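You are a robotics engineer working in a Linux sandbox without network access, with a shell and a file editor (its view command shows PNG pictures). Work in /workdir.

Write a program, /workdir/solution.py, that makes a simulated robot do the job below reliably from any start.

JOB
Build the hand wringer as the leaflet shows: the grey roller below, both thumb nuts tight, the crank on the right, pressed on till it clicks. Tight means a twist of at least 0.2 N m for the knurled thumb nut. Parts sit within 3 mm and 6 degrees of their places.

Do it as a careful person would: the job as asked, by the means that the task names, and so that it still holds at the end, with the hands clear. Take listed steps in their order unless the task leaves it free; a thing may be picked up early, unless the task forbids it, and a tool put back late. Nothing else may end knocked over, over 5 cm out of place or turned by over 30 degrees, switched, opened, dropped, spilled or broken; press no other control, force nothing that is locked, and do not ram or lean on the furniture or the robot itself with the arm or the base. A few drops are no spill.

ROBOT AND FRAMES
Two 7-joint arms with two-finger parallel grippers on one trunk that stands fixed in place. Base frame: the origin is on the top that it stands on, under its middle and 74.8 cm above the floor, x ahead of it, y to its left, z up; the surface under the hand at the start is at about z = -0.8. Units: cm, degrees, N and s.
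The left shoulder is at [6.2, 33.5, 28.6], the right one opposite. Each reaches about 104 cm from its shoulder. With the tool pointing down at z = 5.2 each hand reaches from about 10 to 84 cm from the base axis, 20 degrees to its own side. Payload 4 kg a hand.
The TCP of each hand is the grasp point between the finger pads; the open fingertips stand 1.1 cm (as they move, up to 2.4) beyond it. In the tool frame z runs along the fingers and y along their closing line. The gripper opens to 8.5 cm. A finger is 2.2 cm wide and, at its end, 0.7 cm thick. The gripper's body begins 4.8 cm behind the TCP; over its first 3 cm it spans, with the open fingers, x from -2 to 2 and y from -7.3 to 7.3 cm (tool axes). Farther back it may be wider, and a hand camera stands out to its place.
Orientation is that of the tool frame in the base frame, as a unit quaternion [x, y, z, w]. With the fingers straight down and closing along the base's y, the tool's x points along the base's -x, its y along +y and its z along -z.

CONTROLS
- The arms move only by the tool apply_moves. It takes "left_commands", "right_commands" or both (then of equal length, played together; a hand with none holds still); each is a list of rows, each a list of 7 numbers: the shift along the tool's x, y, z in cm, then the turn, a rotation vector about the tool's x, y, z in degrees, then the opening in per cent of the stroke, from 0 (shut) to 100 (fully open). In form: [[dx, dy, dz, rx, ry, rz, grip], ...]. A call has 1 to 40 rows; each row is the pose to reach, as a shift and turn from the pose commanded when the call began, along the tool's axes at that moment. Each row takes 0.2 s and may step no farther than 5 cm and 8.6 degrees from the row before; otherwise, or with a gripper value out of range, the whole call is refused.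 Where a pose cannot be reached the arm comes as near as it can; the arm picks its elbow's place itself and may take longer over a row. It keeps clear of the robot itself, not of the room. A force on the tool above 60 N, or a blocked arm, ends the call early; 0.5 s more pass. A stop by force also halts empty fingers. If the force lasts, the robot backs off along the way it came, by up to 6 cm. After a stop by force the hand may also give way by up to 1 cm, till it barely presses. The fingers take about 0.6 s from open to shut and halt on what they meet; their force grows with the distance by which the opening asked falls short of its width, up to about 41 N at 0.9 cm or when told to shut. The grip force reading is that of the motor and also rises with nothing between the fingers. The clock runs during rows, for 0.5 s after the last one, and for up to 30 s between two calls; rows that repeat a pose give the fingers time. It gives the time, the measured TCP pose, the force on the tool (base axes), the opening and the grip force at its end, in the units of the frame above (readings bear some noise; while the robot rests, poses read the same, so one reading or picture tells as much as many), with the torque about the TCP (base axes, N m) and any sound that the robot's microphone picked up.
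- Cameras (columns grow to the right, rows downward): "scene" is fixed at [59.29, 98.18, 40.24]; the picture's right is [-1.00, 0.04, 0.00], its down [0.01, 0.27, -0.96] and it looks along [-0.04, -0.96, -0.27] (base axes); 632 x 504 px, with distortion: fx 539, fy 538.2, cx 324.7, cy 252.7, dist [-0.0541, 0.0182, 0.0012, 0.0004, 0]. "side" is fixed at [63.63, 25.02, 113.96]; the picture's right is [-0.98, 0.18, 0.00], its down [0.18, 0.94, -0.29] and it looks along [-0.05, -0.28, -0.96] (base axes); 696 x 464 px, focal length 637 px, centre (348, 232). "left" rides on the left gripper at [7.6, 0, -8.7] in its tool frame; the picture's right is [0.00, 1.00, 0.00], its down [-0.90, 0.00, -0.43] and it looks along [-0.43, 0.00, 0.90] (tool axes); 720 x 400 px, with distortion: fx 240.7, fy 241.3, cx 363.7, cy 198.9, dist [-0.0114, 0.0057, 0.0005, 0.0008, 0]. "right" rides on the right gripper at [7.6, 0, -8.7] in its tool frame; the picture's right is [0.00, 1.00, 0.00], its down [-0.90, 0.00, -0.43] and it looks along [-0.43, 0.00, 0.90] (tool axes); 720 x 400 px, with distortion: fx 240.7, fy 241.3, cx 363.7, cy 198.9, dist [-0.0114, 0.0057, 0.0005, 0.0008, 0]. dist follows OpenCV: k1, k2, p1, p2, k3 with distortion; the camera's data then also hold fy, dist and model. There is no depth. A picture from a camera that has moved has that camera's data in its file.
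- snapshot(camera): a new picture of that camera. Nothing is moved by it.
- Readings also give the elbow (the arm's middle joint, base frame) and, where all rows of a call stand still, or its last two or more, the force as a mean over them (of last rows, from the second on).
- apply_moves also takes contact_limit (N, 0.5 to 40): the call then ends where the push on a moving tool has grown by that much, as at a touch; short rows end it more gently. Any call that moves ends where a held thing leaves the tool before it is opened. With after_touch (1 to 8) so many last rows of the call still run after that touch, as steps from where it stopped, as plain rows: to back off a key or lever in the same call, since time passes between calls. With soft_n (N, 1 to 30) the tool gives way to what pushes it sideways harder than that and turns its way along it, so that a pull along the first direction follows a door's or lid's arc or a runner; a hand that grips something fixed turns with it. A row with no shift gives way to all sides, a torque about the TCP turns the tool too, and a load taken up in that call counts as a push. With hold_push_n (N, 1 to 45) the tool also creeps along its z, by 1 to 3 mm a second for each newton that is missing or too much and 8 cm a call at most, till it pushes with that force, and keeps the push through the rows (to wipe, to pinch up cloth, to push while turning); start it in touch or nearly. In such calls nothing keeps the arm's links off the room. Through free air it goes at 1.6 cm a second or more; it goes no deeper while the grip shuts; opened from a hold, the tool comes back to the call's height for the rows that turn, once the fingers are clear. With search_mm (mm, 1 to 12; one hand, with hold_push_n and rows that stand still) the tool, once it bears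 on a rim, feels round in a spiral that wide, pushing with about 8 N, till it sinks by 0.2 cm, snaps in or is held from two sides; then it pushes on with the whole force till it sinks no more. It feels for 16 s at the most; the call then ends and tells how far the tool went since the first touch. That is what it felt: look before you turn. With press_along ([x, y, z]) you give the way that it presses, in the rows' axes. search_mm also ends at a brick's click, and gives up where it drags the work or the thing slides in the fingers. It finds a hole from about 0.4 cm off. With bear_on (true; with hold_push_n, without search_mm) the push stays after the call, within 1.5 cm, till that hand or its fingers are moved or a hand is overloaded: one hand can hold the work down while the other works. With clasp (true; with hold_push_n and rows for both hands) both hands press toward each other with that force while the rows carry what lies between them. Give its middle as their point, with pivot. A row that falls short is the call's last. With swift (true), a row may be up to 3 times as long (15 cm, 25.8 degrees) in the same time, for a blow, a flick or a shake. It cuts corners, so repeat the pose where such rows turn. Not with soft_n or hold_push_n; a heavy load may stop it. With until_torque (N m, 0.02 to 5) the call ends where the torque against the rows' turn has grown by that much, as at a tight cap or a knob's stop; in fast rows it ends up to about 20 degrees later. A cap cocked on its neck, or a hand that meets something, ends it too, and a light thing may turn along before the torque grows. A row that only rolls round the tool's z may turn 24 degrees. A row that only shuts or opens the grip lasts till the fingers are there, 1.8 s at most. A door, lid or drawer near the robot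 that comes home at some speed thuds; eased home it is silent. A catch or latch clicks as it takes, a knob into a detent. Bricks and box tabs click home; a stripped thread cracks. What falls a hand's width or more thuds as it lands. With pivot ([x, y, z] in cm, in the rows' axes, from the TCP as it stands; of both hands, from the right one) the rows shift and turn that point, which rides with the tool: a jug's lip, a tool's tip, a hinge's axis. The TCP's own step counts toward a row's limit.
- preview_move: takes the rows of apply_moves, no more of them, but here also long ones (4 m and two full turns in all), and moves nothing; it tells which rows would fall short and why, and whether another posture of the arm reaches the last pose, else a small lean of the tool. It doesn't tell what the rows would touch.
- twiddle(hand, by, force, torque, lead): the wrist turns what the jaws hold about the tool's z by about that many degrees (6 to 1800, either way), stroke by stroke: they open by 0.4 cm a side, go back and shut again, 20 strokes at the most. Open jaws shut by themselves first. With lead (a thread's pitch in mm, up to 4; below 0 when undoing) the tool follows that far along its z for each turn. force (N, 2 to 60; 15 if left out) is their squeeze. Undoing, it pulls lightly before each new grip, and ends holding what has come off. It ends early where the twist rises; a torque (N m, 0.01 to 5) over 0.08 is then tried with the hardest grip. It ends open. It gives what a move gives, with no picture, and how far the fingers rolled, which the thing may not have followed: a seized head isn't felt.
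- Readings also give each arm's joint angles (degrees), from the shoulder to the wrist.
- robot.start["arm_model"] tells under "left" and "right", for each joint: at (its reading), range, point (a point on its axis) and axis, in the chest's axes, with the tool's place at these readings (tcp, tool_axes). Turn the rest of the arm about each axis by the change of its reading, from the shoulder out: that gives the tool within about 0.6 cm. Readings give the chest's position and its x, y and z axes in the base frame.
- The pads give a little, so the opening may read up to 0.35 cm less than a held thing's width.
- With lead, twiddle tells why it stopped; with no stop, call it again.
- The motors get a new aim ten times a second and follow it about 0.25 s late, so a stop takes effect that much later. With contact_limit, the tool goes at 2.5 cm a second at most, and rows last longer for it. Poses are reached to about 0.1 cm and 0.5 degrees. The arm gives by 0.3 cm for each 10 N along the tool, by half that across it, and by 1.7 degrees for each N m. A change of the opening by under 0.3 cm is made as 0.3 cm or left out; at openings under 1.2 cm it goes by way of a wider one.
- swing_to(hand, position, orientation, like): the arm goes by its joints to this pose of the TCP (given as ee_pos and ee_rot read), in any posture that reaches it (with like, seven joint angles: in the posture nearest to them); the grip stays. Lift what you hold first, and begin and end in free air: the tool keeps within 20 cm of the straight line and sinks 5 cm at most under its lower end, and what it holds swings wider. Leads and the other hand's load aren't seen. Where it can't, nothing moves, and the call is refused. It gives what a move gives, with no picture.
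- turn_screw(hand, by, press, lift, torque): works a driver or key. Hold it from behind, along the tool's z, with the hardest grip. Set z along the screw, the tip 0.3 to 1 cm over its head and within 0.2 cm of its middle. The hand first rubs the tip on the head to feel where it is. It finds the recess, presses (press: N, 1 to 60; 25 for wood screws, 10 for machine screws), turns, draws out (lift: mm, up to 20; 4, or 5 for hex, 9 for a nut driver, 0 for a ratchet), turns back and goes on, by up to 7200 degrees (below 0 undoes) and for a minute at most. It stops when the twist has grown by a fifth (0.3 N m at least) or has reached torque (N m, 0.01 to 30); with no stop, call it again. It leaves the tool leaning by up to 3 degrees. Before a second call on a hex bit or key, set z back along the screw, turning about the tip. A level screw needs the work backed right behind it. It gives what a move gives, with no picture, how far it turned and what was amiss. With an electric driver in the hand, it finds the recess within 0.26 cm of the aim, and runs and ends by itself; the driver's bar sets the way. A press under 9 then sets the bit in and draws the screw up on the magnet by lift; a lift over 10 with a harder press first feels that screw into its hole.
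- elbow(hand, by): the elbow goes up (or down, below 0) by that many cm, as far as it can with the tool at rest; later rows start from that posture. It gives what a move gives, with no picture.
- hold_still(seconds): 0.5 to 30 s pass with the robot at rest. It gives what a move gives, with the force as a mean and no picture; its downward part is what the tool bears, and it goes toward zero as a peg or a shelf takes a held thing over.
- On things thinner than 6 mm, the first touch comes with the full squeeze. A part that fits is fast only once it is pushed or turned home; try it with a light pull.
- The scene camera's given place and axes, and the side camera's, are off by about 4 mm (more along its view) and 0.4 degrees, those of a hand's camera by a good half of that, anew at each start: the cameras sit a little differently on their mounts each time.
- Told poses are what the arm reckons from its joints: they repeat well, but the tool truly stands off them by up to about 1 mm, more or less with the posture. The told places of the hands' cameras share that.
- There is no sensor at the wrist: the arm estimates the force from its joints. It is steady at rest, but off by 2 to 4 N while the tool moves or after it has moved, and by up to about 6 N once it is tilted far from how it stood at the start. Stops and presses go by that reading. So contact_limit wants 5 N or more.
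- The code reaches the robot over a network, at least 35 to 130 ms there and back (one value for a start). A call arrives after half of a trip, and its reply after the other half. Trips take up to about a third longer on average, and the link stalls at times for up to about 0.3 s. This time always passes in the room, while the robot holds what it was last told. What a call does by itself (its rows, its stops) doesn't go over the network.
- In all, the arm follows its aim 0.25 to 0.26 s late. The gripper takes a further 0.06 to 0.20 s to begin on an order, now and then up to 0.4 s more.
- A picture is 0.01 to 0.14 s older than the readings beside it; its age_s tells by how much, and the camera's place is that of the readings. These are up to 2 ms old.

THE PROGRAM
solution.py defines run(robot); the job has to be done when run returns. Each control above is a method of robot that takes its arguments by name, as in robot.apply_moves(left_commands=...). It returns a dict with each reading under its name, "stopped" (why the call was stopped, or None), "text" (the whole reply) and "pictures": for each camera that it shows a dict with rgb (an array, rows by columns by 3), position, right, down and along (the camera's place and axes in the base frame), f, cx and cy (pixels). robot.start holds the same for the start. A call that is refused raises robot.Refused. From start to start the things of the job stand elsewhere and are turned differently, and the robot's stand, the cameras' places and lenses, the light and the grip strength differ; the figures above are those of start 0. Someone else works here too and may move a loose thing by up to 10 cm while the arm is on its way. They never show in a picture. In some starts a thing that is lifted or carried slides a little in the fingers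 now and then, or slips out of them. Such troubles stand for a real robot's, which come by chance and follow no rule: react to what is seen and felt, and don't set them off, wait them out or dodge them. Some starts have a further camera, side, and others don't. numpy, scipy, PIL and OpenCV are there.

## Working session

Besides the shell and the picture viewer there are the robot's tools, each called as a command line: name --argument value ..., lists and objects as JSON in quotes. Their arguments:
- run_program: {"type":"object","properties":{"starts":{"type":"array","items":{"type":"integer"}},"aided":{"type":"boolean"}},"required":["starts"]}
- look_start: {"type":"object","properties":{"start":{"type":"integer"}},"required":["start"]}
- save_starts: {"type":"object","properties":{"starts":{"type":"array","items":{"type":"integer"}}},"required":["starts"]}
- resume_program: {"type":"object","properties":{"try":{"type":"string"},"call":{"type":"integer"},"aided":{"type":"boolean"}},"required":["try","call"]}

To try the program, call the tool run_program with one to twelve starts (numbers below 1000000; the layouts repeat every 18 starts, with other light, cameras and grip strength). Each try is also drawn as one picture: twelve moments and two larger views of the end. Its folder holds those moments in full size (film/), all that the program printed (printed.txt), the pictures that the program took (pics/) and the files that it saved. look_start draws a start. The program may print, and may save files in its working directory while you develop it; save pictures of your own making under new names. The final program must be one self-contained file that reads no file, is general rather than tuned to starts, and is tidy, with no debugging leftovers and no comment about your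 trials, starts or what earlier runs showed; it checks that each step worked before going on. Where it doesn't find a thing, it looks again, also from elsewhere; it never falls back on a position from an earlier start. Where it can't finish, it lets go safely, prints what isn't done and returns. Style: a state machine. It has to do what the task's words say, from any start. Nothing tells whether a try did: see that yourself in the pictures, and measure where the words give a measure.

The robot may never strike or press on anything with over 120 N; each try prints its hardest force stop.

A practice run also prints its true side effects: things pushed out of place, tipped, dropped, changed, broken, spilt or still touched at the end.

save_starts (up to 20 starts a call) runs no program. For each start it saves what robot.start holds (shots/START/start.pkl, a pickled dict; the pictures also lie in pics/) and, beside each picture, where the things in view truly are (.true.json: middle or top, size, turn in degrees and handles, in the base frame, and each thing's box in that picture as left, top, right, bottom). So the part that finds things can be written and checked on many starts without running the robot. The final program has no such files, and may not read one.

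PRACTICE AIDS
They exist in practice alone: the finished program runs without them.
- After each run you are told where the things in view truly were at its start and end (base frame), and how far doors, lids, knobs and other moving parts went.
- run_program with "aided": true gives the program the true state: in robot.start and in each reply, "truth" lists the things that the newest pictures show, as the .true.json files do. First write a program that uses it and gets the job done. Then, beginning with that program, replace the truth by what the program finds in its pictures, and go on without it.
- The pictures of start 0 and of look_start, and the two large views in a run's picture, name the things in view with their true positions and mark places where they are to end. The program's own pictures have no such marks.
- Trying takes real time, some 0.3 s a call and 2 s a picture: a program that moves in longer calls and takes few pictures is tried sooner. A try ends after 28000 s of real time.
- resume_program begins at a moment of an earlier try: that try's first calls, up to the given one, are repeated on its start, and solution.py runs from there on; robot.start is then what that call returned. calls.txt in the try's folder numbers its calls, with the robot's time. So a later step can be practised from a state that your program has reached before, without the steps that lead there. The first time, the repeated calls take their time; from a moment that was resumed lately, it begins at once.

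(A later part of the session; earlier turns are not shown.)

```bash
cd /workdir && cat src/60_builder.py
```

```text
# ---------------------------------------------------------------- the state machine

class Builder:
    """Each state is a method that does one step, checks it and returns the next state."""

    PATIENCE = 12
    TOUCH = 8.0
    STIFFNESS = 20.0

    def __init__(self, robot):
        self.arms = Arms(robot)
        self.scene = Scene([self.arms.kinematics[hand].shoulder for hand in HANDS])
        self.planner = Planner(self.scene, self.arms)
        self.scout = Scout(self.scene, self.arms, self.planner)
        self.first_views = [self.arms.view(camera, robot.start["pictures"][camera]) for camera in (*HANDS, "scene")]
        self.seat, self.transfer, self.in_hand, self.sought = SEATS[0], None, None, None
        self.setbacks = self.jams = self.surveys = 0
        self.backed = False

    def run(self):
        state = self.find_frame
        while state:
            try:
                state = state()
            except Setback as setback:
                print(f"{self.seat.name}: {setback}")
                self.setbacks += 1
                state = self.recover if self.setbacks < self.PATIENCE else self.give_up

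    # ---- finding things

    def find_frame(self):
        if self.scene.find_frame(self.first_views):
            return self.first_survey
        self.setbacks += 3
        return self.look_elsewhere if self.setbacks < self.PATIENCE else self.give_up

    def look_elsewhere(self):
        self.first_views = []
        for hand, side in zip(HANDS, (1, -1)):
            x, y, yaw = self.arms.random.uniform((38, 18, -70), (55, 30, 70))
            obstacles = Obstacles(self.scene.fixed, [(np.eye(4), (200, 200, 27))], self.arms.body(other(hand)))
            self.arms.travel(hand, shift(x, side * y, 34) @ turn("z", yaw) @ DOWN, obstacles, hand_spheres(FULL_OPENING))
        self.first_views = [self.arms.view(camera) for camera in (*HANDS, "scene")]
        return self.find_frame

    def first_survey(self):
        """Looks over the board, and tunes the cameras' colours and mounts to what is known of it."""
        views = self.scout.survey()
        every = views + self.first_views
        for camera in (*HANDS, "scene"):
            self.arms.gains[camera] = 128 / self.scene.board_colour([view for view in every if view.camera == camera])
        for view in every:
            view.balance(self.arms.gains[view.camera])
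        calibrate([self.scene.frame, self.scene.board], [v for v in every if v.camera in HANDS], self.arms.corrections)
        self.scene.find_fixtures(every)
        self.scene.find_parts(views)
        self.surveys += 1
        return self.choose

    def survey(self):
        views = self.scout.survey()
        if not (self.scene.follow_frame(views) or self.scene.find_frame(views)):
            raise Setback("the frame is not to be seen")
        self.scene.loose = []
        self.scene.find_parts(views)
        self.surveys += 1
        if not any(thing.kind == self.seat.kind for thing in self.scene.loose):
            raise Setback("it is not to be seen")
        return self.choose

    def inspect(self):
        """Looks closely where a part was last believed to be: first at that place, then round it."""
        thing, scene = self.sought, self.scene
        x, y, z = carry(inverse(scene.frame.pose), thing.middle)
        if abs(x) < 16 and abs(y) < 6 and z > 2.5 and thing.kind == self.seat.kind:
            if self._found_at_seat(self.scout.inspect(carry(scene.frame.pose, (self.seat.position[0], 0, 11)), 5)):
                self.sought = None
                return self.choose
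        centre, views = carry(scene.frame.pose, (x, y, 1.5)), []
        for radius in (5, 14):
            views += self.scout.inspect(centre, radius)
            known = list(scene.loose)
            scene.find_parts(views, centre, radius + thing.shape.radius)
            for found in [found for found in scene.loose if found not in known]:
                if found.score < FOUND:
                    scene.loose.remove(found)
                found.score = max(found.score, SURE)
            if any(found.kind == thing.kind and found not in known for found in scene.loose):
                break
        else:
            scene.phantoms.append(thing)
        self.sought = None
        return self.choose

    def _found_at_seat(self, views):
        self.scene.follow_frame(views)
        thing = self.scene.find_at_seat(self.seat, views)
        if thing.score < FOUND:
            return False
        thing.score = SURE
        if self.scene.is_seated(self.seat, thing) and self.seat.kind not in ("nut", "crank"):
            self._done(inverse(self.scene.frame.pose) @ thing.pose)
        else:
            self.scene.loose.append(thing)
        return True

    def choose(self):
        """Takes the leaflet's next step, once every part has been seen well enough."""
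        scene = self.scene
        if len(scene.fitted) == len(SEATS):
            return self.finish
        self.seat = next(seat for seat in SEATS if seat not in scene.fitted)
        doubtful = [thing for thing in scene.loose if thing.score < SURE]
        if doubtful:
            return self._lose(doubtful[0])
        parts = [thing for thing in scene.loose if thing.kind == self.seat.kind]
        if not parts or (scene.missing() and self.surveys < 2):
            return self.survey
        parts = [thing for thing in parts if self._on_its_way(thing.pose)] or parts
        self.transfer = self.planner.plan_any(parts, self.seat)
        if np.isinf(self.transfer.cost):
            self._lose(self.transfer.thing)
            raise Setback("no hand can take it as it lies")
        return self.approach

    def _lose(self, thing):
        self.scene.loose = [known for known in self.scene.loose if known is not thing]
        self.sought, self.in_hand = thing, None
        return self.inspect

    def _on_its_way(self, place):
        out, aside, askew = self.scene.misfit(self.seat, place)
        return -0.5 < out < entry_distance(self.seat) - 0.1 and aside < 0.4 and askew < 14

    # ---- picking up

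    def approach(self):
        """Goes to stand off the part and looks whether, and just where, it still lies."""
        _, hand, thing, grasp, start, _, _ = self.transfer
        tool = start @ grasp.tool
        self.scout.rest(other(hand))
        self.scout.go(hand, tool @ shift(z=-Planner.STAND_OFF), self._widest_opening(tool), then=[tool, shift(z=3) @ tool])
        steps = np.linspace(-1, 1, 15)
        seen = search(thing.kind, [self.arms.view(hand)], self.scene.things(thing), [start], lattice(steps, steps, (0,)),
                      (0.5, 0.5, 0.05, 2, 2, 10), slack=2)
        if seen.score < LIKELY:
            return self._lose(thing)
        thing.pose = seen.pose
        return self.grip

    def _widest_opening(self, tool):
        around = Obstacles(self.scene.things(self.transfer.thing), self.scene.ground())
        openings = self.transfer.grasp.pinch.width + np.arange(2.0, FINGER_PLAY - 0.1, -0.3)
        gaps = [around.tool_clearance([tool, tool @ shift(z=-2)], hand_spheres(opening), 0.4).min() for opening in openings]
        return openings[np.argmax(gaps)]

    def grip(self):
        _, hand, thing, grasp, _, _, fitting = self.transfer
        tool = thing.pose @ grasp.tool
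        way_in = line(self.arms.tool(hand), [tool @ shift(z=-4.5), tool @ shift(z=-1)])
        self.arms.play(hand, way_in + line(way_in[-1], [tool], 0.25), contact_limit=self.TOUCH)
        x, y, z = (inverse(self.arms.tool(hand)) @ tool)[:3, 3]
        if np.linalg.norm([x, y, z]) < 0.35:
            self.arms.set_fingers(hand, 0)
        self._lose(thing)
        if not self._holding():
            self.planner.failures.append((hand, tool))
            raise Setback("the fingers did not close on it as expected")
        self.in_hand, self.sought, self.jams = shift(x, 0, z) @ inverse(grasp.tool), None, 0
        if not (fitting and self._on_its_way(thing.pose)):
            return self.lift
        goals = [place @ twin for place in seated_poses(self.seat) for twin in twins(thing.kind)]
        nearest = min(goals, key=lambda goal: apart(self.scene.frame.pose @ goal, thing.pose)[1])
        self.transfer = self.transfer._replace(goal=nearest)
        return self.back_up if thing.kind == "crank" else self.insert

    def _holding(self):
        hand, pinch = self.transfer.hand, self.transfer.grasp.pinch
        return self.arms.asked[hand] == 0 and abs(self.arms.opening(hand) - pinch.width) < (0.35 if pinch.fitting else 0.6)

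    def _held(self):
        """The held part where it is now."""
        if not self._holding():
            raise Setback("it slipped out of the fingers")
        self.transfer.thing.pose = self.arms.tool(self.transfer.hand) @ self.in_hand
        return self.transfer.thing

    def lift(self):
        self._draw_clear()
        return self.carry_over

    def _draw_clear(self):
        """Takes the held part straight out of the frame, or off the board."""
        hand, part = self.transfer.hand, self._held()
        x, y, z = carry(inverse(self.scene.frame.pose) @ part.pose, part.shape.corners).T
        out, aside, _ = self.scene.misfit(self.seat, part.pose)
        if aside < 1:
            self._shift_hand(hand, max(hover_distance(self.seat) - out, 0) * self._way_out())
        else:
            in_frame = ((np.abs(x) < 11.5) & (np.abs(y) < 3)).any()
            self._shift_hand(hand, max((STUD_TOP + 1.5 if in_frame else 6) - z.min(), 0) * UP)

    def _way_out(self):
        return self.scene.frame.pose[:3, :3] @ way_out(self.seat)

    def _shift_hand(self, hand, offset, **options):
        """Moves straight by the offset, or by as much of it as the arm reaches."""
        tool = self.arms.tool(hand)
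        for share in (1, 0.75, 0.5, 0.25):
            tools = line(tool, [shift(*(min(share, 0.2) * offset)) @ tool, shift(*(share * offset)) @ tool], 2.0)
            if self.arms.kinematics[hand].follow(self.arms.joints(hand), tools) is not None:
                break
        return self.arms.play(hand, tools, **options)

    # ---- carrying

    def _tool_at(self, out):
        """The tool pose that holds the part so far out of its goal."""
        if not self.transfer.fitting:
            return shift(z=out) @ self.transfer.goal @ inverse(self.in_hand)
        return shift(*(out * self._way_out())) @ self.scene.frame.pose @ self.transfer.goal @ inverse(self.in_hand)

    def _measure(self):
        """Fits the held part and the frame in one picture, so that the camera's own errors cancel."""
        hand, part, pinch = self.transfer.hand, self._held(), self.transfer.grasp.pinch
        views, others = [self.arms.view(hand)], self.scene.things()
        axes = self.arms.tool(hand) @ shift(z=fingertip(pinch.width) - pinch.overlap)
        spread, steps = (0.08, 0.03, 0.06, 0.5, 1.5, 0.5), np.linspace(-1.2, 1.2, 25)
        seen = fit(part.kind, part.pose, views, others, spread, axes)
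        slid = search(part.kind, views, others, axes @ lying("y", *range(-24, 25, 4)) @ inverse(axes) @ part.pose,
                      lattice(steps, (0,), steps) @ axes[:3, :3].T, (0.3, 0.03, 0.3, 0.5, 5, 0.5), axes)
        if slid.score > seen.score + 0.03 + 0.05 * np.linalg.norm(slid.middle - seen.middle):
            seen = slid
        self.in_hand = inverse(self.arms.tool(hand)) @ seen.pose
        if self.transfer.fitting and not self.scene.follow_frame(views, [seen]):
            self.scene.find_frame(views + [self.arms.view(camera) for camera in (other(hand), "scene")])
            raise Setback("the frame is not where it stood")

    def _has_slid(self):
        distance, angle = apart(inverse(self.in_hand), self.transfer.grasp.tool)
        return distance > 0.35 or angle > 6

    def carry_over(self):
        hand, fitting = self.transfer.hand, self.transfer.fitting
        self.scout.go(hand, self._tool_at(hover_distance(self.seat) if fitting else 3),
                      load=self._held().shape.spheres(self.in_hand), then=[self._tool_at(0)])
        self._measure()
        if self._has_slid():
            return self.replan
        if not fitting:
            return self.set_down
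        return self.back_up if self.seat.kind == "crank" else self.align

    def replan(self):
        """Plans anew for the part as it now sits in the fingers."""
        self.transfer = self.transfer._replace(grasp=self.transfer.grasp._replace(tool=inverse(self.in_hand)))
        transfer = self.planner.plan(self._held(), self.seat, self.transfer)
        if np.isinf(transfer.cost):
            transfer = self.planner.put_down(self.transfer)
        if np.isfinite(transfer.cost):
            self.transfer, self.jams = transfer, 0
        return self.carry_over

    def set_down(self):
        hand = self.transfer.hand
        way_down = line(self.arms.tool(hand), [self._tool_at(2), self._tool_at(0.5)])
        self.arms.play(hand, way_down + line(way_down[-1], [self._tool_at(-0.08)], 0.12), contact_limit=5)
        part = self._held()
        self._let_go(hand)
        steps = np.linspace(-0.6, 0.6, 9)
        seen = search(part.kind, [self.arms.view(hand)], self.scene.things(), [self.transfer.goal], lattice(steps, steps, (0,)))
        if seen.score < FOUND:
            return self._lose(part)
        seen.score = SURE
        self.scene.loose.append(seen)
        return self.choose

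    def _let_go(self, hand):
        self.in_hand = None
        self.arms.set_fingers(hand, self.arms.opening(hand) + FINGER_PLAY)
        self._shift_hand(hand, -Planner.STAND_OFF * self.arms.tool(hand)[:3, 2])

    # ---- putting in place

    def align(self):
        hand, entry = self.transfer.hand, entry_distance(self.seat)
        if self.seat.kind == "nut":
            self.arms.call("elbow", hand=hand, by=20)
        if self.arms.move(hand, self._tool_at(hover_distance(self.seat) - 1), self._tool_at(entry + 0.5),
                          contact_limit=self.TOUCH):
            raise Setback("it touched something over its seat")
        self._measure()
        return self.insert

    def insert(self):
        """Slides the part in, slowly where it enters and where it lands, until it is felt to bear on its seat."""
        hand, kind, entry = self.transfer.hand, self.seat.kind, entry_distance(self.seat)
        landing, leeway = {"nut": (THREAD_RUN, 0.17), "crank": (0, 0.45)}.get(kind, (0, 0.2))
        outs = np.r_[np.arange(entry + 0.5, entry - 0.6, -0.2), np.arange(entry - 0.7, 0.6, -0.5)]
        outs = np.r_[outs[outs > landing + 0.5], np.arange(landing + 0.4, -0.55, -0.1)]
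        way_in = line(self.arms.tool(hand), [self._tool_at(out) for out in outs[outs < max(self._out(), 0) + 0.2]])
        self.arms.play(hand, way_in, contact_limit=self.TOUCH + 4 * self.jams)
        if self._out() < landing + leeway:
            return {"nut": self.run_down, "crank": self.press}.get(kind, self.release)
        self.jams += 1
        if self.jams > 3:
            self.planner.failures.append((hand, self._tool_at(0)))
            raise Setback(f"it jams {self._out():.1f} cm short of its seat")
        self._shift_hand(hand, (entry + 0.5 - self._out()) * self._way_out())
        self._measure()
        return self.insert

    def _out(self):
        return self.scene.misfit(self.seat, self._held().pose)[0]

    def release(self):
        hand, part = self.transfer.hand, self._held()
        self._let_go(hand)
        if not self.scene.is_seated(self.seat, self.scene.find_at_seat(self.seat, [self.arms.view(hand)])):
            return self._lose(part)
        return self._done(self.transfer.goal)

    def _done(self, place):
        self.scene.fitted[self.seat] = place
        self.setbacks, self.sought = 0, None
        return self.choose

    # ---- the thumb nuts

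    def run_down(self):
        """Spins the nut down its stud in strokes, pressing lightly so that the thread takes."""
        hand, width, out = self.transfer.hand, self.arms.opening(self.transfer.hand), self._out()
        self._lose(self._held())
        self._wind_back(width + 1.2)
        rolls, lead = np.r_[np.linspace(0, STROKE, 9), STROKE], THREAD_PITCH * STROKE / 360
        forth = [shift(z=min(roll / 200, 0.15 + lead * roll / STROKE)) @ turn("z", roll) for roll in rolls]
        back = [shift(z=lead) @ turn("z", STROKE - roll) for roll in rolls]
        openings = [width - 0.2] * (len(forth) + 1) + [width + 1.2] * len(back)
        for _ in range(round(min(out, THREAD_RUN) / lead) - 1):
            stopped = self.arms.play(hand, self.arms.tool(hand) @ [*forth, back[0], *back], openings)
            if stopped:
                raise Setback(f"turning it stopped: {stopped}")
        return self.tighten

    def tighten(self):
        """Turns the nut on until the wrist feels more than the twist asked for, and sees that it is down."""
        hand = self.transfer.hand
        if not any(self._twist(STROKE, 1.25 * TIGHT) for _ in range(8)):
            raise Setback("it does not get tight")
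        self._twist(30, 1.9 * TIGHT)
        self._shift_hand(hand, 4 * UP)
        if not self.scene.is_seated(self.seat, self.scene.find_at_seat(self.seat, [self.arms.view(hand)])):
            raise Setback("it binds before it is down")
        return self._done(self.transfer.goal)

    def _wind_back(self, opening=None):
        """Rolls the open hand back, if the wrist has no room for a stroke."""
        hand, tool = self.transfer.hand, self.arms.tool(self.transfer.hand)
        back = self.arms.kinematics[hand].signs[6] * self.arms.joints(hand)[6] + STROKE / 3
        if back > 60:
            self.arms.play(hand, line(tool, tool @ lying("z", 0, -back / 2, -back), swivel=15), opening)

    def _twist(self, degrees, torque):
        """One stroke; returns whether the twist reached the torque."""
        hand = self.transfer.hand
        self._wind_back()
        stopped = self.arms.call("twiddle", hand=hand, by=degrees, torque=torque, force=20, lead=10 * THREAD_PITCH)
        self.arms.asked[hand] = self.arms.opening(hand)
        if stopped and "torque asked" not in stopped:
            raise Setback(f"turning it stopped: {stopped}")
        return bool(stopped)

    # ---- the crank

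    def back_up(self):
        """Sets the other hand against the far end of the shaft, since the frame stands loose."""
        hand, tool, away = self.planner.backing_hand(), self.planner.backstop(), -self._way_out()
        self.scout.go(hand, shift(*(4 * away)) @ tool, 0, then=[tool])
        self.backed = True
        self.arms.move(hand, shift(*away) @ tool, tool, step=0.5, contact_limit=self.TOUCH)
        return self.insert if self._on_its_way(self._held().pose) else self.align

    def _back_away(self):
        if self.backed:
            self.backed = False
            self._shift_hand(self.planner.backing_hand(), -4 * self._way_out())

    def press(self):
        """Presses ever harder between the two hands until the crank is heard to click, then eases off."""
        clicked = any(self._squeeze(push) for push in (8, 14, 19, 24, 29, 34, 39, 44, 48, 50))
        for _ in range(4):
            if self.arms.force(self.transfer.hand) @ self._way_out() > 6:
                self._squeeze(3)
        self._back_away()
        if not clicked:
            raise Setback("it did not click")
        return self.turn_down

    def _squeeze(self, push):
        """Moves both hands along the shaft toward that push; returns whether a click was heard."""
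        inward = {self.transfer.hand: -self._way_out(), self.planner.backing_hand(): self._way_out()}
        self.arms.nudge_both({hand: way * min((push + self.arms.force(hand) @ way) / self.STIFFNESS, 0.5)
                              for hand, way in inward.items()})
        return any(sound in str(self.arms.reading.get("heard")) for sound in ("snap", "click"))

    def turn_down(self):
        """Turns the crank by its hub, grip after grip, until it hangs down as in the leaflet."""
        hand, crank, step = self.transfer.hand, self._held().pose, 5
        angle = -np.degrees(rotation_vector(inverse(self.scene.frame.pose) @ crank)[0])
        steps, wide = round(abs(angle) / step), self.arms.opening(hand) + FINGER_PLAY
        around, sways = self.scout.obstacles(hand), []
        for way in (-1, 1):
            tools = crank @ lying("x", *(way * np.sign(angle) * step * np.arange(7))) @ inverse(self.in_hand)
            while len(tools) > 1 and (around.tool_clearance(tools[-1], hand_spheres(wide))[0] < 0.3
                                      or self.arms.kinematics[hand].follow(self.arms.joints(hand), tools) is None):
                tools = tools[:-1]
            sways.append(list(tools))
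        arc, at = sways[0][:0:-1] + sways[1], len(sways[0]) - 1
        while steps and len(arc) > 3:
            if at == len(arc) - 1:
                at = max(len(sways[0]) - 1 - steps, 0)
                self.arms.set_fingers(hand, wide)
                self.arms.play(hand, arc[at:][::-1])
                self.arms.set_fingers(hand, 0)
            stroke = arc[at:at + steps + 1]
            self.arms.play(hand, stroke)
            at, steps = at + len(stroke) - 1, steps - len(stroke) + 1
        self.transfer = self.transfer._replace(goal=seated_poses(self.seat)[0])
        return self.release

    # ---- trouble and the end

    def recover(self):
        """Gets the hands clear after a setback; goes on with the part if it is still held, else looks for it."""
        self._back_away()
        if self.in_hand is not None and self._holding():
            self._draw_clear()
            return self.replan
        if self.in_hand is not None:
            self.transfer.thing.pose = self.arms.tool(self.transfer.hand) @ self.in_hand
            self._lose(self.transfer.thing)
        if self.transfer and self.sought is self.transfer.thing:
            self._free_hand()
        return self.inspect if self.sought else self.choose if self.surveys else self.first_survey

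    def _free_hand(self):
        """Lowers whatever is between the fingers until it bears on something, and lets go."""
        hand = self.transfer.hand
        if self.arms.asked[hand] == 0 and self.arms.opening(hand) > 0.2:
            self._shift_hand(hand, -self.arms.tool(hand)[2, 3] * UP, contact_limit=5)
        self._let_go(hand)

    def give_up(self):
        """Puts down what is still held."""
        with contextlib.suppress(Setback):
            self._back_away()
            if self.in_hand is not None:
                self._draw_clear()
                self.transfer = self.planner.put_down(self.transfer)
                self.scout.go(self.transfer.hand, self._tool_at(3), load=self._held().shape.spheres(self.in_hand))
        with contextlib.suppress(Setback):
            if self.transfer:
                self._free_hand()
        return self.finish

    def finish(self):
        """Takes the hands clear and tells what is not done."""
        for hand in HANDS if self.scene.board else ():
            with contextlib.suppress(Setback):
                self.scout.rest(hand)
        left = [seat.name for seat in SEATS if seat not in self.scene.fitted]
        print("Not done: " + ", ".join(left) if left else "The wringer is built.")


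def run(robot):
    Builder(robot).run()
```

```bash
cd /workdir && cat src/00_head.py src/10_kin.py src/20_shapes.py src/25_parts.py
```

```text
"""Builds the hand wringer with two arms.

Lengths are in cm, angles in degrees, forces in N. A pose is a 4 x 4 matrix. The wringer frame's own
axes are: x to the right (seen from FRONT), y to the back, z up from the board.
"""
import contextlib
import copy
import functools
import itertools
from collections import Counter, namedtuple

import cv2
import numpy as np
from scipy import ndimage
from scipy.spatial import ConvexHull
from scipy.spatial.transform import Rotation

HANDS = ("left", "right")


class Setback(Exception):
    """A step did not work; the state machine looks again and tries anew."""


# ---------------------------------------------------------------- geometry

def pose(rotation=None, position=(0, 0, 0)):
    matrix = np.eye(4)
    if rotation is not None:
        matrix[:3, :3] = rotation
    matrix[:3, 3] = position
    return matrix


def shift(x=0.0, y=0.0, z=0.0):
    return pose(None, (x, y, z))


def turn(axis, degrees):
    i, j = {"x": (1, 2), "y": (2, 0), "z": (0, 1)}[axis]
    c, s = np.cos(np.radians(degrees)), np.sin(np.radians(degrees))
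    matrix = np.eye(4)
    matrix[i, i], matrix[i, j], matrix[j, i], matrix[j, j] = c, -s, s, c
    return matrix


def nudge(step):
    """The pose made of a shift and a rotation vector in radians."""
    return pose(cv2.Rodrigues(np.array(step[3:], float))[0], step[:3])


def inverse(matrix):
    return np.linalg.inv(matrix)


def carry(matrix, points):
    return np.asarray(points, float) @ matrix[:3, :3].T + matrix[:3, 3]


def unit(vectors):
    vectors = np.asarray(vectors, float)
    return vectors / np.maximum(np.linalg.norm(vectors, axis=-1, keepdims=True), 1e-12)


def rotation_vector(matrix):
    return Rotation.from_matrix(matrix[..., :3, :3]).as_rotvec()


def apart(a, b):
    """Distance and angle between two poses."""
    cosine = (np.trace(a[:3, :3].T @ b[:3, :3]) - 1) / 2
    return np.linalg.norm(a[:3, 3] - b[:3, 3]), np.degrees(np.arccos(np.clip(cosine, -1, 1)))


def lean(matrix):
    """Angle between a pose's z axis and the vertical."""
    return np.degrees(np.arccos(np.clip(matrix[2, 2], -1, 1)))


def line(start, ends, step=4.5, swivel=8.0):
    """Poses along straight lines from start through each of ends."""
    poses = []
    for end in ends:
        distance, angle = apart(start, end)
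        count = int(max(1, np.ceil(distance / step), np.ceil(angle / swivel)))
        spin = rotation_vector(inverse(start) @ end)
        for share in np.arange(1, count + 1) / count:
            between = start @ nudge([0, 0, 0, *(spin * share)])
            between[:3, 3] = start[:3, 3] + share * (end[:3, 3] - start[:3, 3])
            poses.append(between)
        start = end
    return poses


# ---------------------------------------------------------------- arm and gripper models

FULL_OPENING = 8.5


def fingertip(opening):
    """How far the fingertips stand beyond the TCP; they swing on parallel links."""
    return np.sqrt(5.75 ** 2 - (3.7 - (FULL_OPENING - opening) / 2) ** 2) - 3.3


def hand_spheres(opening):
    """Spheres (x, y, z, radius) in the tool frame that cover fingers, palm, camera and wrist."""
    half, tip = opening / 2, fingertip(opening)
    crank = np.radians(39 - 46 * opening / FULL_OPENING)
    knuckle = np.array([3.06 + 3.17 * np.cos(crank), -8.4 + 3.17 * np.sin(crank)])
    heel = np.array([half + 2.4, tip - 5.2])
    quarter = [(x, half + radius, tip - back, radius) for x in (0.25, 0.75)
               for back, radius in ((0.33, 0.36), (0.9, 0.38), (1.5, 0.42), (2.2, 0.48), (3.0, 0.55))]
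    quarter += [(0.8, half + 1.0, tip - 4.5, 1.0), (1.1, half / 2 + 1.0, tip - 6.8, 0.9), (1.8, 2.0, -8.6, 2.2)]
    quarter += [(0.6, *(heel + share * (knuckle - heel)), 0.95) for share in (0, 0.33, 0.67, 1)]
    spheres = [(sx * x, sy * y, z, r) for x, y, z, r in quarter for sx in (-1, 1) for sy in (-1, 1)]
    spheres += [(x, y, z, 1.9) for x, z in ((7.2, -10.4), (9.1, -9.5)) for y in (-1.0, 1.0)]
    spheres += [(0, 0, z, 4.7) for z in (-13, -17, -22, -27)]
    spheres += [(5.6, y, -15.8, 2.8) for y in (-3, 0, 3)] + [(4.5, 0, -19, 3.0), (0, 0, -31, 6.0)]
    return np.array(spheres)


class Kinematics:
    """One seven-joint arm: shoulder, elbow and wrist, with the joints' axes along z and y by turns."""

    def __init__(self, model, chest):
        self.limits = np.array(model["range"], float)
        self.points, self.axes = np.zeros((7, 3)), np.zeros((7, 3))
        moved = chest
        for i, (point, axis, at) in enumerate(zip(model["point"], model["axis"], model["at"])):
            self.points[i], self.axes[i] = carry(moved, point), moved[:3, :3] @ unit(axis)
            back = nudge([0, 0, 0, *(unit(axis) * np.radians(-at))])
            moved = moved @ shift(*point) @ back @ inverse(shift(*point))
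        self.home = moved @ pose(Rotation.from_matrix(np.array(model["tool_axes"]).T).as_matrix(), model["tcp"])
        self.skews = np.cross(np.eye(3), self.axes[:, None, :])
        self.signs = np.sign(self.axes.sum(axis=1))
        self.shoulder = np.array([*self.points[0, :2], self.points[1, 2]])
        self.upper, self.fore, self.hand = np.diff([*self.points[[1, 3, 5], 2], self.home[2, 3]])

    def forward(self, joints):
        """Tool poses, and the joints' points and axes, for rows of joint angles."""
        angles = np.radians(np.atleast_2d(joints))[:, :, None, None]
        links = np.zeros((len(angles), 7, 4, 4))
        links[..., :3, :3] = np.eye(3) + np.sin(angles) * self.skews + (1 - np.cos(angles)) * (self.skews @ self.skews)
        links[..., :3, 3] = self.points - (links[..., :3, :3] @ self.points[..., None])[..., 0]
        links[..., 3, 3] = 1
        for i in range(1, 7):
            links[:, i] = links[:, i - 1] @ links[:, i]
        points = (links[..., :3, :3] @ self.points[..., None])[..., 0] + links[..., :3, 3]
        return links[:, 6] @ self.home, points, (links[..., :3, :3] @ self.axes[..., None])[..., 0]

    def slack(self, joints):
        """Degrees left to the nearest joint end; a nearly straight elbow counts as an end."""
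        room = np.minimum(joints - self.limits[:, 0], self.limits[:, 1] - joints).min(axis=-1)
        return np.minimum(room, (joints[..., 3] - 12) / 1.5)

    def postures(self, tools, swivels=(0, -25, 25, -50, 50)):
        """Near-exact joint angles (tool, posture, joint) and each posture's awkwardness."""
        tools = np.reshape(tools, (-1, 4, 4))
        reach = tools[:, :3, 3] - self.hand * tools[:, :3, 2] - self.shoulder
        length = np.minimum(np.linalg.norm(reach, axis=1), self.upper + self.fore - 1e-3)[:, None, None]
        along = unit(reach)[:, None]
        side = unit(np.cross([0, 0, 1], along))
        swivel = np.radians(swivels)[None, :, None]
        out = np.cos(swivel) * np.cross(along, side) + np.sin(swivel) * side
        cosine = np.clip((length ** 2 + self.upper ** 2 - self.fore ** 2) / (2 * length * self.upper), -1, 1)
        upper = cosine * along + np.sqrt(1 - cosine ** 2) * out
        fore = unit(length * along - self.upper * upper)
        hinge = np.cross(out, along)
        bend = np.arccos(np.clip((upper * fore).sum(-1, keepdims=True), -1, 1))
        upper_axes, fore_axes = (np.stack([np.cross(hinge, z), hinge, z], axis=-1) for z in (upper, fore))
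        wrist_axes = np.swapaxes(fore_axes, -1, -2) @ (tools[:, :3, :3] @ self.home[:3, :3].T)[:, None]
        found, awkward = [], []
        for shoulder_way, wrist_way in itertools.product((1, -1), repeat=2):
            found.append(np.concatenate([self._zyz(upper_axes, shoulder_way), bend,
                                         self._zyz(wrist_axes, wrist_way)], axis=-1))
            rolled = np.degrees(np.abs(found[-1][..., [2, 4]]))
            awkward.append(np.abs(swivels) / 25 + np.maximum(rolled - 90, 0).sum(-1) / 20)
        return np.degrees(np.concatenate(found, axis=1)) * self.signs, np.concatenate(awkward, axis=1)

    @staticmethod
    def _zyz(axes, way):
        return np.stack([np.arctan2(way * axes[..., 1, 2], way * axes[..., 0, 2]),
                         way * np.arccos(np.clip(axes[..., 2, 2], -1, 1)),
                         np.arctan2(way * axes[..., 2, 1], -way * axes[..., 2, 0])], axis=-1)

    def strain(self, tools):
        """A cost for each tool pose: near 0 where it is easily reached, infinite where it is not."""
        joints, awkward = self.postures(tools)
        slack = self.slack(joints)
        return np.where(slack > 3, awkward + np.maximum(15 - slack, 0) / 4, np.inf).min(axis=1)

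    def follow(self, joints, tools):
        """The postures that the arm takes along a row of tool poses, or None where it would fall short."""
        joints, taken = np.array(joints, float), []
        for tool in tools:
            for _ in range(10):
                (now,), (points,), (axes,) = self.forward(joints)
                twist = tool[:3, :3] @ now[:3, :3].T
                error = np.r_[(tool[:3, 3] - now[:3, 3]) / 100, (twist - twist.T)[[2, 0, 1], [1, 2, 0]] / 2]
                if np.abs(error).max() < 1e-3:
                    break
                jacobian = np.vstack([np.cross(axes, now[:3, 3] - points).T / 100, axes.T])
                step = np.degrees(jacobian.T @ np.linalg.solve(jacobian @ jacobian.T + 1e-5 * np.eye(6), error))
                joints = joints + step * min(1.0, 8 / np.abs(step).max())
            else:
                return None
            taken.append(joints)
        taken = np.array(taken)
        return taken if (self.slack(taken) > min(0.5, self.slack(taken[0]) - 0.1)).all() else None

    def spheres(self, joints, on_tool):
        """Centres (posture, sphere, xyz) and radii of spheres over the links and what rides on the tool."""
        tools, points, _ = self.forward(joints)
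        links = [points[:, a] + share * (points[:, b] - points[:, a])
                 for a, b in ((1, 3), (3, 5)) for share in (0.2, 0.4, 0.6, 0.8, 1.0)][1:]
        centres = on_tool[:, :3] @ np.swapaxes(tools[:, :3, :3], 1, 2) + tools[:, None, :3, 3]
        return np.concatenate([centres, np.stack(links, axis=1)], axis=1), np.r_[on_tool[:, 3], [5.5] * len(links)]


class Obstacles:
    """Things, boxes (a pose and half sizes) and spheres that a moving arm has to keep clear of."""

    def __init__(self, things=(), boxes=(), spheres=()):
        self.boxes = [(inverse(t.pose @ shift(*t.shape.middle)), t.shape.high - t.shape.middle, 0.0, t.shape)
                      for t in things]
        self.boxes += [(inverse(place), np.asarray(half, float), 0.0, None) for place, half in boxes]
        self.boxes += [(shift(-x, -y, -z), np.zeros(3), radius, None) for x, y, z, radius in spheres]

    def clearance(self, centres, radii, enough=3.0):
        """The least gap, up to enough, for each set of spheres."""
        least = np.full(len(centres), float(enough))
        middles = centres.mean(axis=1)
        spread = (np.linalg.norm(centres - middles[:, None], axis=-1) + radii).max(axis=1)
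        for into, half, rounding, shape in self.boxes:
            near = np.flatnonzero(self._gap(carry(into, middles), half) - rounding - spread < least)
            if len(near):
                local, sizes = carry(into, centres[near].reshape(-1, 3)), np.tile(radii, len(near)) + rounding
                gaps = self._gap(local, half) - sizes
                close = gaps < enough
                if shape is not None and close.any():
                    gaps[close] = shape.distances(local[close] + shape.middle) - sizes[close]
                least[near] = np.minimum(least[near], gaps.reshape(len(near), -1).min(axis=1))
        return least

    def tool_clearance(self, tools, spheres, enough=3.0):
        tools = np.reshape(tools, (-1, 4, 4))
        centres = spheres[:, :3] @ np.swapaxes(tools[:, :3, :3], 1, 2) + tools[:, None, :3, 3]
        return self.clearance(centres, spheres[:, 3], enough)

    @staticmethod
    def _gap(points, half):
        x, y, z = (np.abs(points) - half).T
        outside = np.sqrt(np.maximum(x, 0) ** 2 + np.maximum(y, 0) ** 2 + np.maximum(z, 0) ** 2)
        return outside + np.minimum(np.maximum(np.maximum(x, y), z), 0)


# ---------------------------------------------------------------- shapes

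def box(xs, ys, zs):
    """Corners of a box; a single number stands for a span from minus to plus that."""
    return np.array(list(itertools.product(*[(-s, s) if np.isscalar(s) else s for s in (xs, ys, zs)])), float)


def lathe(axis, profile, at=(0, 0, 0), sides=24):
    """Corners of a turned solid; the profile lists (place along the axis, radius)."""
    angles = np.arange(sides) * 2 * np.pi / sides
    rings = [np.c_[r * np.cos(angles), r * np.sin(angles), np.full(sides, along)] for along, r in profile]
    return np.roll(np.vstack(rings), {"z": 0, "x": 1}[axis], axis=1) + at


def mirrored(corners, axes):
    flips = itertools.product(*[(1, -1) if axis in axes else (1,) for axis in "xyz"])
    return [np.vstack(corners) * flip for flip in flips]


class Shape:
    """A rigid thing as a union of convex solids, with sample points along its edges and over its faces."""

    def __init__(self, painted, holes=(), spacing=0.25):
        self.paints = [paint for paint, solids in painted.items() for _ in solids]
        self.solids = [solid for solids in painted.values() for solid in solids]
        self.corners = np.vstack(self.solids)
        self.low, self.high = self.corners.min(axis=0), self.corners.max(axis=0)
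        self.middle, self.radius = (self.low + self.high) / 2, np.linalg.norm(self.high - self.low) / 2
        hulls = [ConvexHull(solid) for solid in self.solids]
        planes = [np.unique(hull.equations.round(5), axis=0) for hull in hulls]
        self.planes = np.vstack(planes).astype(np.float32)
        self.first_plane = np.cumsum([0] + [len(p) for p in planes[:-1]])
        main = [i for i, paint in enumerate(self.paints) if paint == self.paints[0]]
        area, random = sum(hulls[i].area for i in main), np.random.default_rng(0)
        self.inner = np.vstack([random.dirichlet(np.full(len(self.solids[i]), 2.5 / len(self.solids[i])),
                                                 round(60 * hulls[i].area / area)) @ self.solids[i] for i in main])
        samples = np.array([(*sample, [index, length, 0]) for index, hull in enumerate(hulls)
                            for *sample, length in self._edges(hull, spacing)])
        points, _, normal_a, normal_b, _ = np.swapaxes(samples, 0, 1)
        buried = [self.contains(points + 0.02 * a - 0.01 * unit(b - (a * b).sum(1)[:, None] * a))
                  for a, b in ((normal_a, normal_b), (normal_b, normal_a))]
        samples = list(samples[~(buried[0] | buried[1])])
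        for ring, normal in holes:
            more = [-1, np.linalg.norm(ring[1] - ring[0]), 0]
            samples += [(p, unit(np.cross(normal, p - ring.mean(axis=0))), normal, normal, more) for p in ring]
        self.points, self.tangents, self.normal_a, self.normal_b, more = np.swapaxes(np.array(samples), 0, 1)
        self.owner, self.lengths = more[:, 0].astype(int), more[:, 1]
        self.sharp = ((self.normal_a * self.normal_b).sum(1) < 0.5) | (self.owner < 0)
        scattered, gaps = [], np.full(len(self.points), np.inf)
        while gaps.max() > 0.3 + 0.1 * self.radius:
            scattered.append(self.points[gaps.argmax()])
            gaps = np.minimum(gaps, np.linalg.norm(self.points - scattered[-1], axis=1))
        self.scattered = np.array(scattered)

    def spheres(self, place):
        """Small spheres (x, y, z, radius) scattered over the shape's edges."""
        return np.c_[carry(place, self.scattered), np.full(len(self.scattered), 0.2)]

    @staticmethod
    def _edges(hull, spacing):
        for face, neighbours in enumerate(hull.neighbors):
            for corner, other in enumerate(neighbours):
                normal_a, normal_b = hull.equations[[face, other], :3]
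                if other > face and normal_a @ normal_b < 0.9999:
                    a, b = hull.points[np.delete(hull.simplices[face], corner)]
                    count = max(1, round(np.linalg.norm(b - a) / spacing))
                    for share in (np.arange(count) + 0.5) / count:
                        yield a + share * (b - a), unit(b - a), normal_a, normal_b, np.linalg.norm(b - a) / count

    def depths(self, points):
        """How far each point lies outside each solid's planes."""
        return np.maximum.reduceat(points @ self.planes[:, :3].T + self.planes[:, 3], self.first_plane, axis=1)

    def distances(self, points):
        """A close lower bound on each point's distance from the shape."""
        boxed = [np.linalg.norm(points - np.clip(points, s.min(axis=0), s.max(axis=0)), axis=1) for s in self.solids]
        depths = self.depths(points)
        return np.where(depths > 0, np.maximum(depths, np.transpose(boxed)), depths).min(axis=1)

    def contains(self, points):
        return self.depths(points).min(axis=1) < 0

    def entry(self, eye, points):
        """Where rays from the eye through the points enter the shape (1 is at the point), and in which solid."""
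        rays = (points - eye).astype(np.float32)
        first, solid = np.full(len(rays), np.inf), np.zeros(len(rays), int)
        aside = (self.middle - eye) @ (self.middle - eye) - (unit(rays) @ (self.middle - eye)) ** 2
        near = np.flatnonzero(aside < self.radius ** 2)
        if len(near):
            rate = self.planes[:, :3] @ rays[near].T
            rate[rate == 0] = 1e-9
            meet = -(self.planes @ np.float32([*eye, 1]))[:, None] / rate
            enter, leave = np.where(rate < 0, meet, 0), np.where(rate > 0, meet, np.inf)
            spans = list(zip(self.first_plane, [*self.first_plane[1:], None]))
            enter = np.array([enter[a:b].max(axis=0) for a, b in spans])
            enter[enter >= np.array([leave[a:b].min(axis=0) for a, b in spans])] = np.inf
            first[near], solid[near] = enter.min(axis=0), enter.argmin(axis=0)
        return first, solid

    def hides(self, eye, points):
        return self.entry(eye, points)[0] < 1 - 0.03 / np.linalg.norm(points - eye, axis=1)

    def edges_seen(self, eye, most):
        """Indices of edge samples that show from the eye, which lie on a solid's outline, and the thinning."""
        rays = eye - self.points
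        front_a, front_b = (rays * self.normal_a).sum(1) > 0, (rays * self.normal_b).sum(1) > 0
        seen = np.flatnonzero((front_a != front_b) | (front_a & self.sharp))
        thinning = len(seen) // most + 1
        seen = seen[::thinning]
        seen = seen[~self.hides(eye, self.points[seen] + 0.01 * (self.normal_a[seen] + self.normal_b[seen]))]
        return seen, (front_a != front_b)[seen], thinning


# ---------------------------------------------------------------- the wringer

POST_X, STUD_Y, POST_TOP, STUD_TOP = 9.5, 1.95, 13.95, 15.6
BOARD_HALF, BOARD_THICKNESS = np.array([36.95, 15.95]), 0.9
FRAME_ON_BOARD = shift(0, 4, 0)
THREAD_PITCH, THREAD_RUN, TIGHT = 0.1, 0.6, 0.2
UP = np.array([0, 0, 1.0])


def roller_shape(paint, right_end):
    return Shape({paint: [lathe("x", [(-7.8, 1.8), (-7.6, 2), (7.6, 2), (7.8, 1.8)], sides=32)],
                  "steel": [lathe("x", [(-8.2, 0.9), (8.2, 0.9)], sides=16),
                            lathe("x", [(-10.72, 0.6), (right_end, 0.6)], sides=16)]}, spacing=0.4)


SHAPES = {
    "board": Shape({"board": [box(*BOARD_HALF, (-BOARD_THICKNESS, 0))]}, spacing=1.5),
    "leaflet": Shape({"white": [np.vstack([box(21.1, (-9.5, -9.3), (0,)), box(21.1, (5.5, 5.7), (26.4,))])]},
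                     spacing=1.2),
    "frame": Shape({"green": [box(11, 6, (0.15, 0.93))]
                    + mirrored([box((8.8, 10.2), (1.26, 2.65), (0.9, POST_TOP))], "xy")
                    + mirrored([box((8.8, 10.2), 1.3, (0.9, 2.2))], "x")
                    + mirrored([box((9.14, 9.86), (2.6, 5.5), (0.9,)), box((9.14, 9.86), (2.6,), (9.4,))], "xy"),
                    "steel": [lathe("z", [(POST_TOP - 0.02, 0.28), (STUD_TOP, 0.28)], (s * POST_X, -s * STUD_Y, 0), 12)
                              for s in (-1, 1)]}, spacing=0.35),
    "liner": Shape({"white": mirrored([box((0.75, 1.15), (0.63, 1.7), (0.35, 7.85)), box((0.86, 1.15), (0.63, 1.7), (0,)),
                                       box((0.75, 1.05), (0.7, 1.7), (8.2,))], "xy")
                    + mirrored([box(0.8, (0.63, 1.2), (0.35, 7.85)), box(0.8, (0.7, 1.2), (8.2,)),
                                box(0.9, (0.63, 1.08), (0,))], "y")
                    + [box(1.15, 0.65, (0, 1.2))]}, spacing=0.3),
    "block": Shape({"gold": [box(0.69, 0.58, (0, 1.9)), box(0.77, 1.2, (1.87, 3.08)),
                             lathe("z", [(3.0, 0.475), (4.85, 0.475), (5, 0.41)], sides=16)]
                    + mirrored([box((0.75, 1.15), 1.7, (2.12, 2.83)), box((0.86, 1.15), 1.7, (1.87,)),
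                                box((0.75, 1.05), 1.7, (3.08,))], "x")}, spacing=0.18),
    "spring": Shape({"coil": [lathe("z", [(0.03, 0.88), (2.17, 0.88)], sides=32)]}, spacing=0.15,
                    holes=[(lathe("z", [(z, 0.58)]), way * UP) for z, way in ((0.03, -1), (2.17, 1))]),
    "nut": Shape({"gold": [lathe("z", [(0.6, 1.24), (1.68, 1.24)], sides=36), lathe("z", [(0, 0.71), (0.62, 0.71)])]},
                 holes=[(lathe("z", [(1.68, 0.29)], sides=16), UP), (lathe("z", [(0, 0.38)], sides=16), -UP)],
                 spacing=0.16),
    "bar": Shape({"green": [box(8.42, 1.0, (0, 0.78)), box(5.2, 0.79, (0.76, 2.32))]
                  + mirrored([box((8.4, 10.6), 2.8, (0, 0.78))], "x")}, spacing=0.3,
                 holes=[(lathe("z", [(z, 0.35)], (s * POST_X, -s * STUD_Y, 0)), way * UP)
                        for s in (-1, 1) for z, way in ((0, -1), (0.78, 1))]),
    "grey roller": roller_shape("slate", 10.72),
    "yellow roller": roller_shape("gold", 12.75),
    "crank": Shape({"red": [lathe("x", [(0, 1.17), (2.18, 1.17)], sides=32),
                            np.vstack([box((0, 0.77), 0.75, (-0.5,)),
                                       lathe("x", [(0, 0.78), (0.77, 0.78)], (0, 0, -5.55), 12)])],
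                    "wood": [lathe("x", [(0.75, 0.58), (4.2, 0.93), (5.7, 0.8)], (0, 0, -5.55), 16)]},
                   holes=[(lathe("x", [(0, 0.76)]), np.array([-1.0, 0, 0]))], spacing=0.2),
    "floor": Shape({"white": [box(90, (-90, -20), (-1.2, -1))]}, spacing=30),
    "column": Shape({"white": [lathe("z", [(0, 5.0), (33, 5.0)], sides=12), box(5.6, 5.6, (-1, 0.3))]}, spacing=5),
    "mast": Shape({"white": [lathe("z", [(-1, 5.6), (8, 5.6)], sides=12), box((-9, 7.5), 4, (8, 12)),
                             box((-5, 2), 2, (12, 90))]}, spacing=5),
    "pad strip": Shape({"board": [box((1.09, 1.1), 0.26, (-3.78, -0.38))]}, spacing=0.1),
    "holder": Shape({"wood": mirrored([box(1.4, (0.78, 1.58), (0, 2.1))], "y")}),
}
SPIN_AXIS = {"spring": 2, "nut": 2, "grey roller": 0, "yellow roller": 0}

# Where each part belongs in the frame's axes, in the leaflet's order, and the height at which it starts to go in.
Seat = namedtuple("Seat", "name kind position entry")
SIDES = (("left", -1), ("right", 1))
SEATS = (
    *(Seat(f"{name} liner", "liner", (side * POST_X, 0, 2.2), POST_TOP) for name, side in SIDES),
    Seat("grey roller", "grey roller", (0, 0, 3.97), POST_TOP + 0.6),
    Seat("yellow roller", "yellow roller", (0, 0, 7.97), POST_TOP + 0.6),
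    *(Seat(f"{name} pressure block", "block", (side * POST_X, 0, 8.6), POST_TOP - 1.0) for name, side in SIDES),
    *(Seat(f"{name} spring", "spring", (side * POST_X, 0, 11.68), 13.6) for name, side in SIDES),
    Seat("top bar", "bar", (0, 0, 14.1), STUD_TOP),
    *(Seat(f"{name} thumb nut", "nut", (side * POST_X, -side * STUD_Y, 14.8), STUD_TOP) for name, side in SIDES),
    Seat("crank", "crank", (11.15, 0, 7.97), 12.8),
)


def seated_poses(seat):
    """A part's poses in its seat; the crank goes on with its arm pointing any way."""
    return [shift(*seat.position) @ turn("x", angle) for angle in range(0, 360 if seat.kind == "crank" else 1, 15)]


def way_out(seat):
    """The direction, in the frame's axes, from which a part goes to its seat."""
    return np.array([1.0, 0, 0]) if seat.kind == "crank" else UP


def hover_distance(seat):
    """How far from its seat a part is clear of the whole frame."""
    return 4.5 if seat.kind == "crank" else STUD_TOP + 2.2 - seat.position[2]


def entry_distance(seat):
    return seat.entry - seat.position @ way_out(seat)
```

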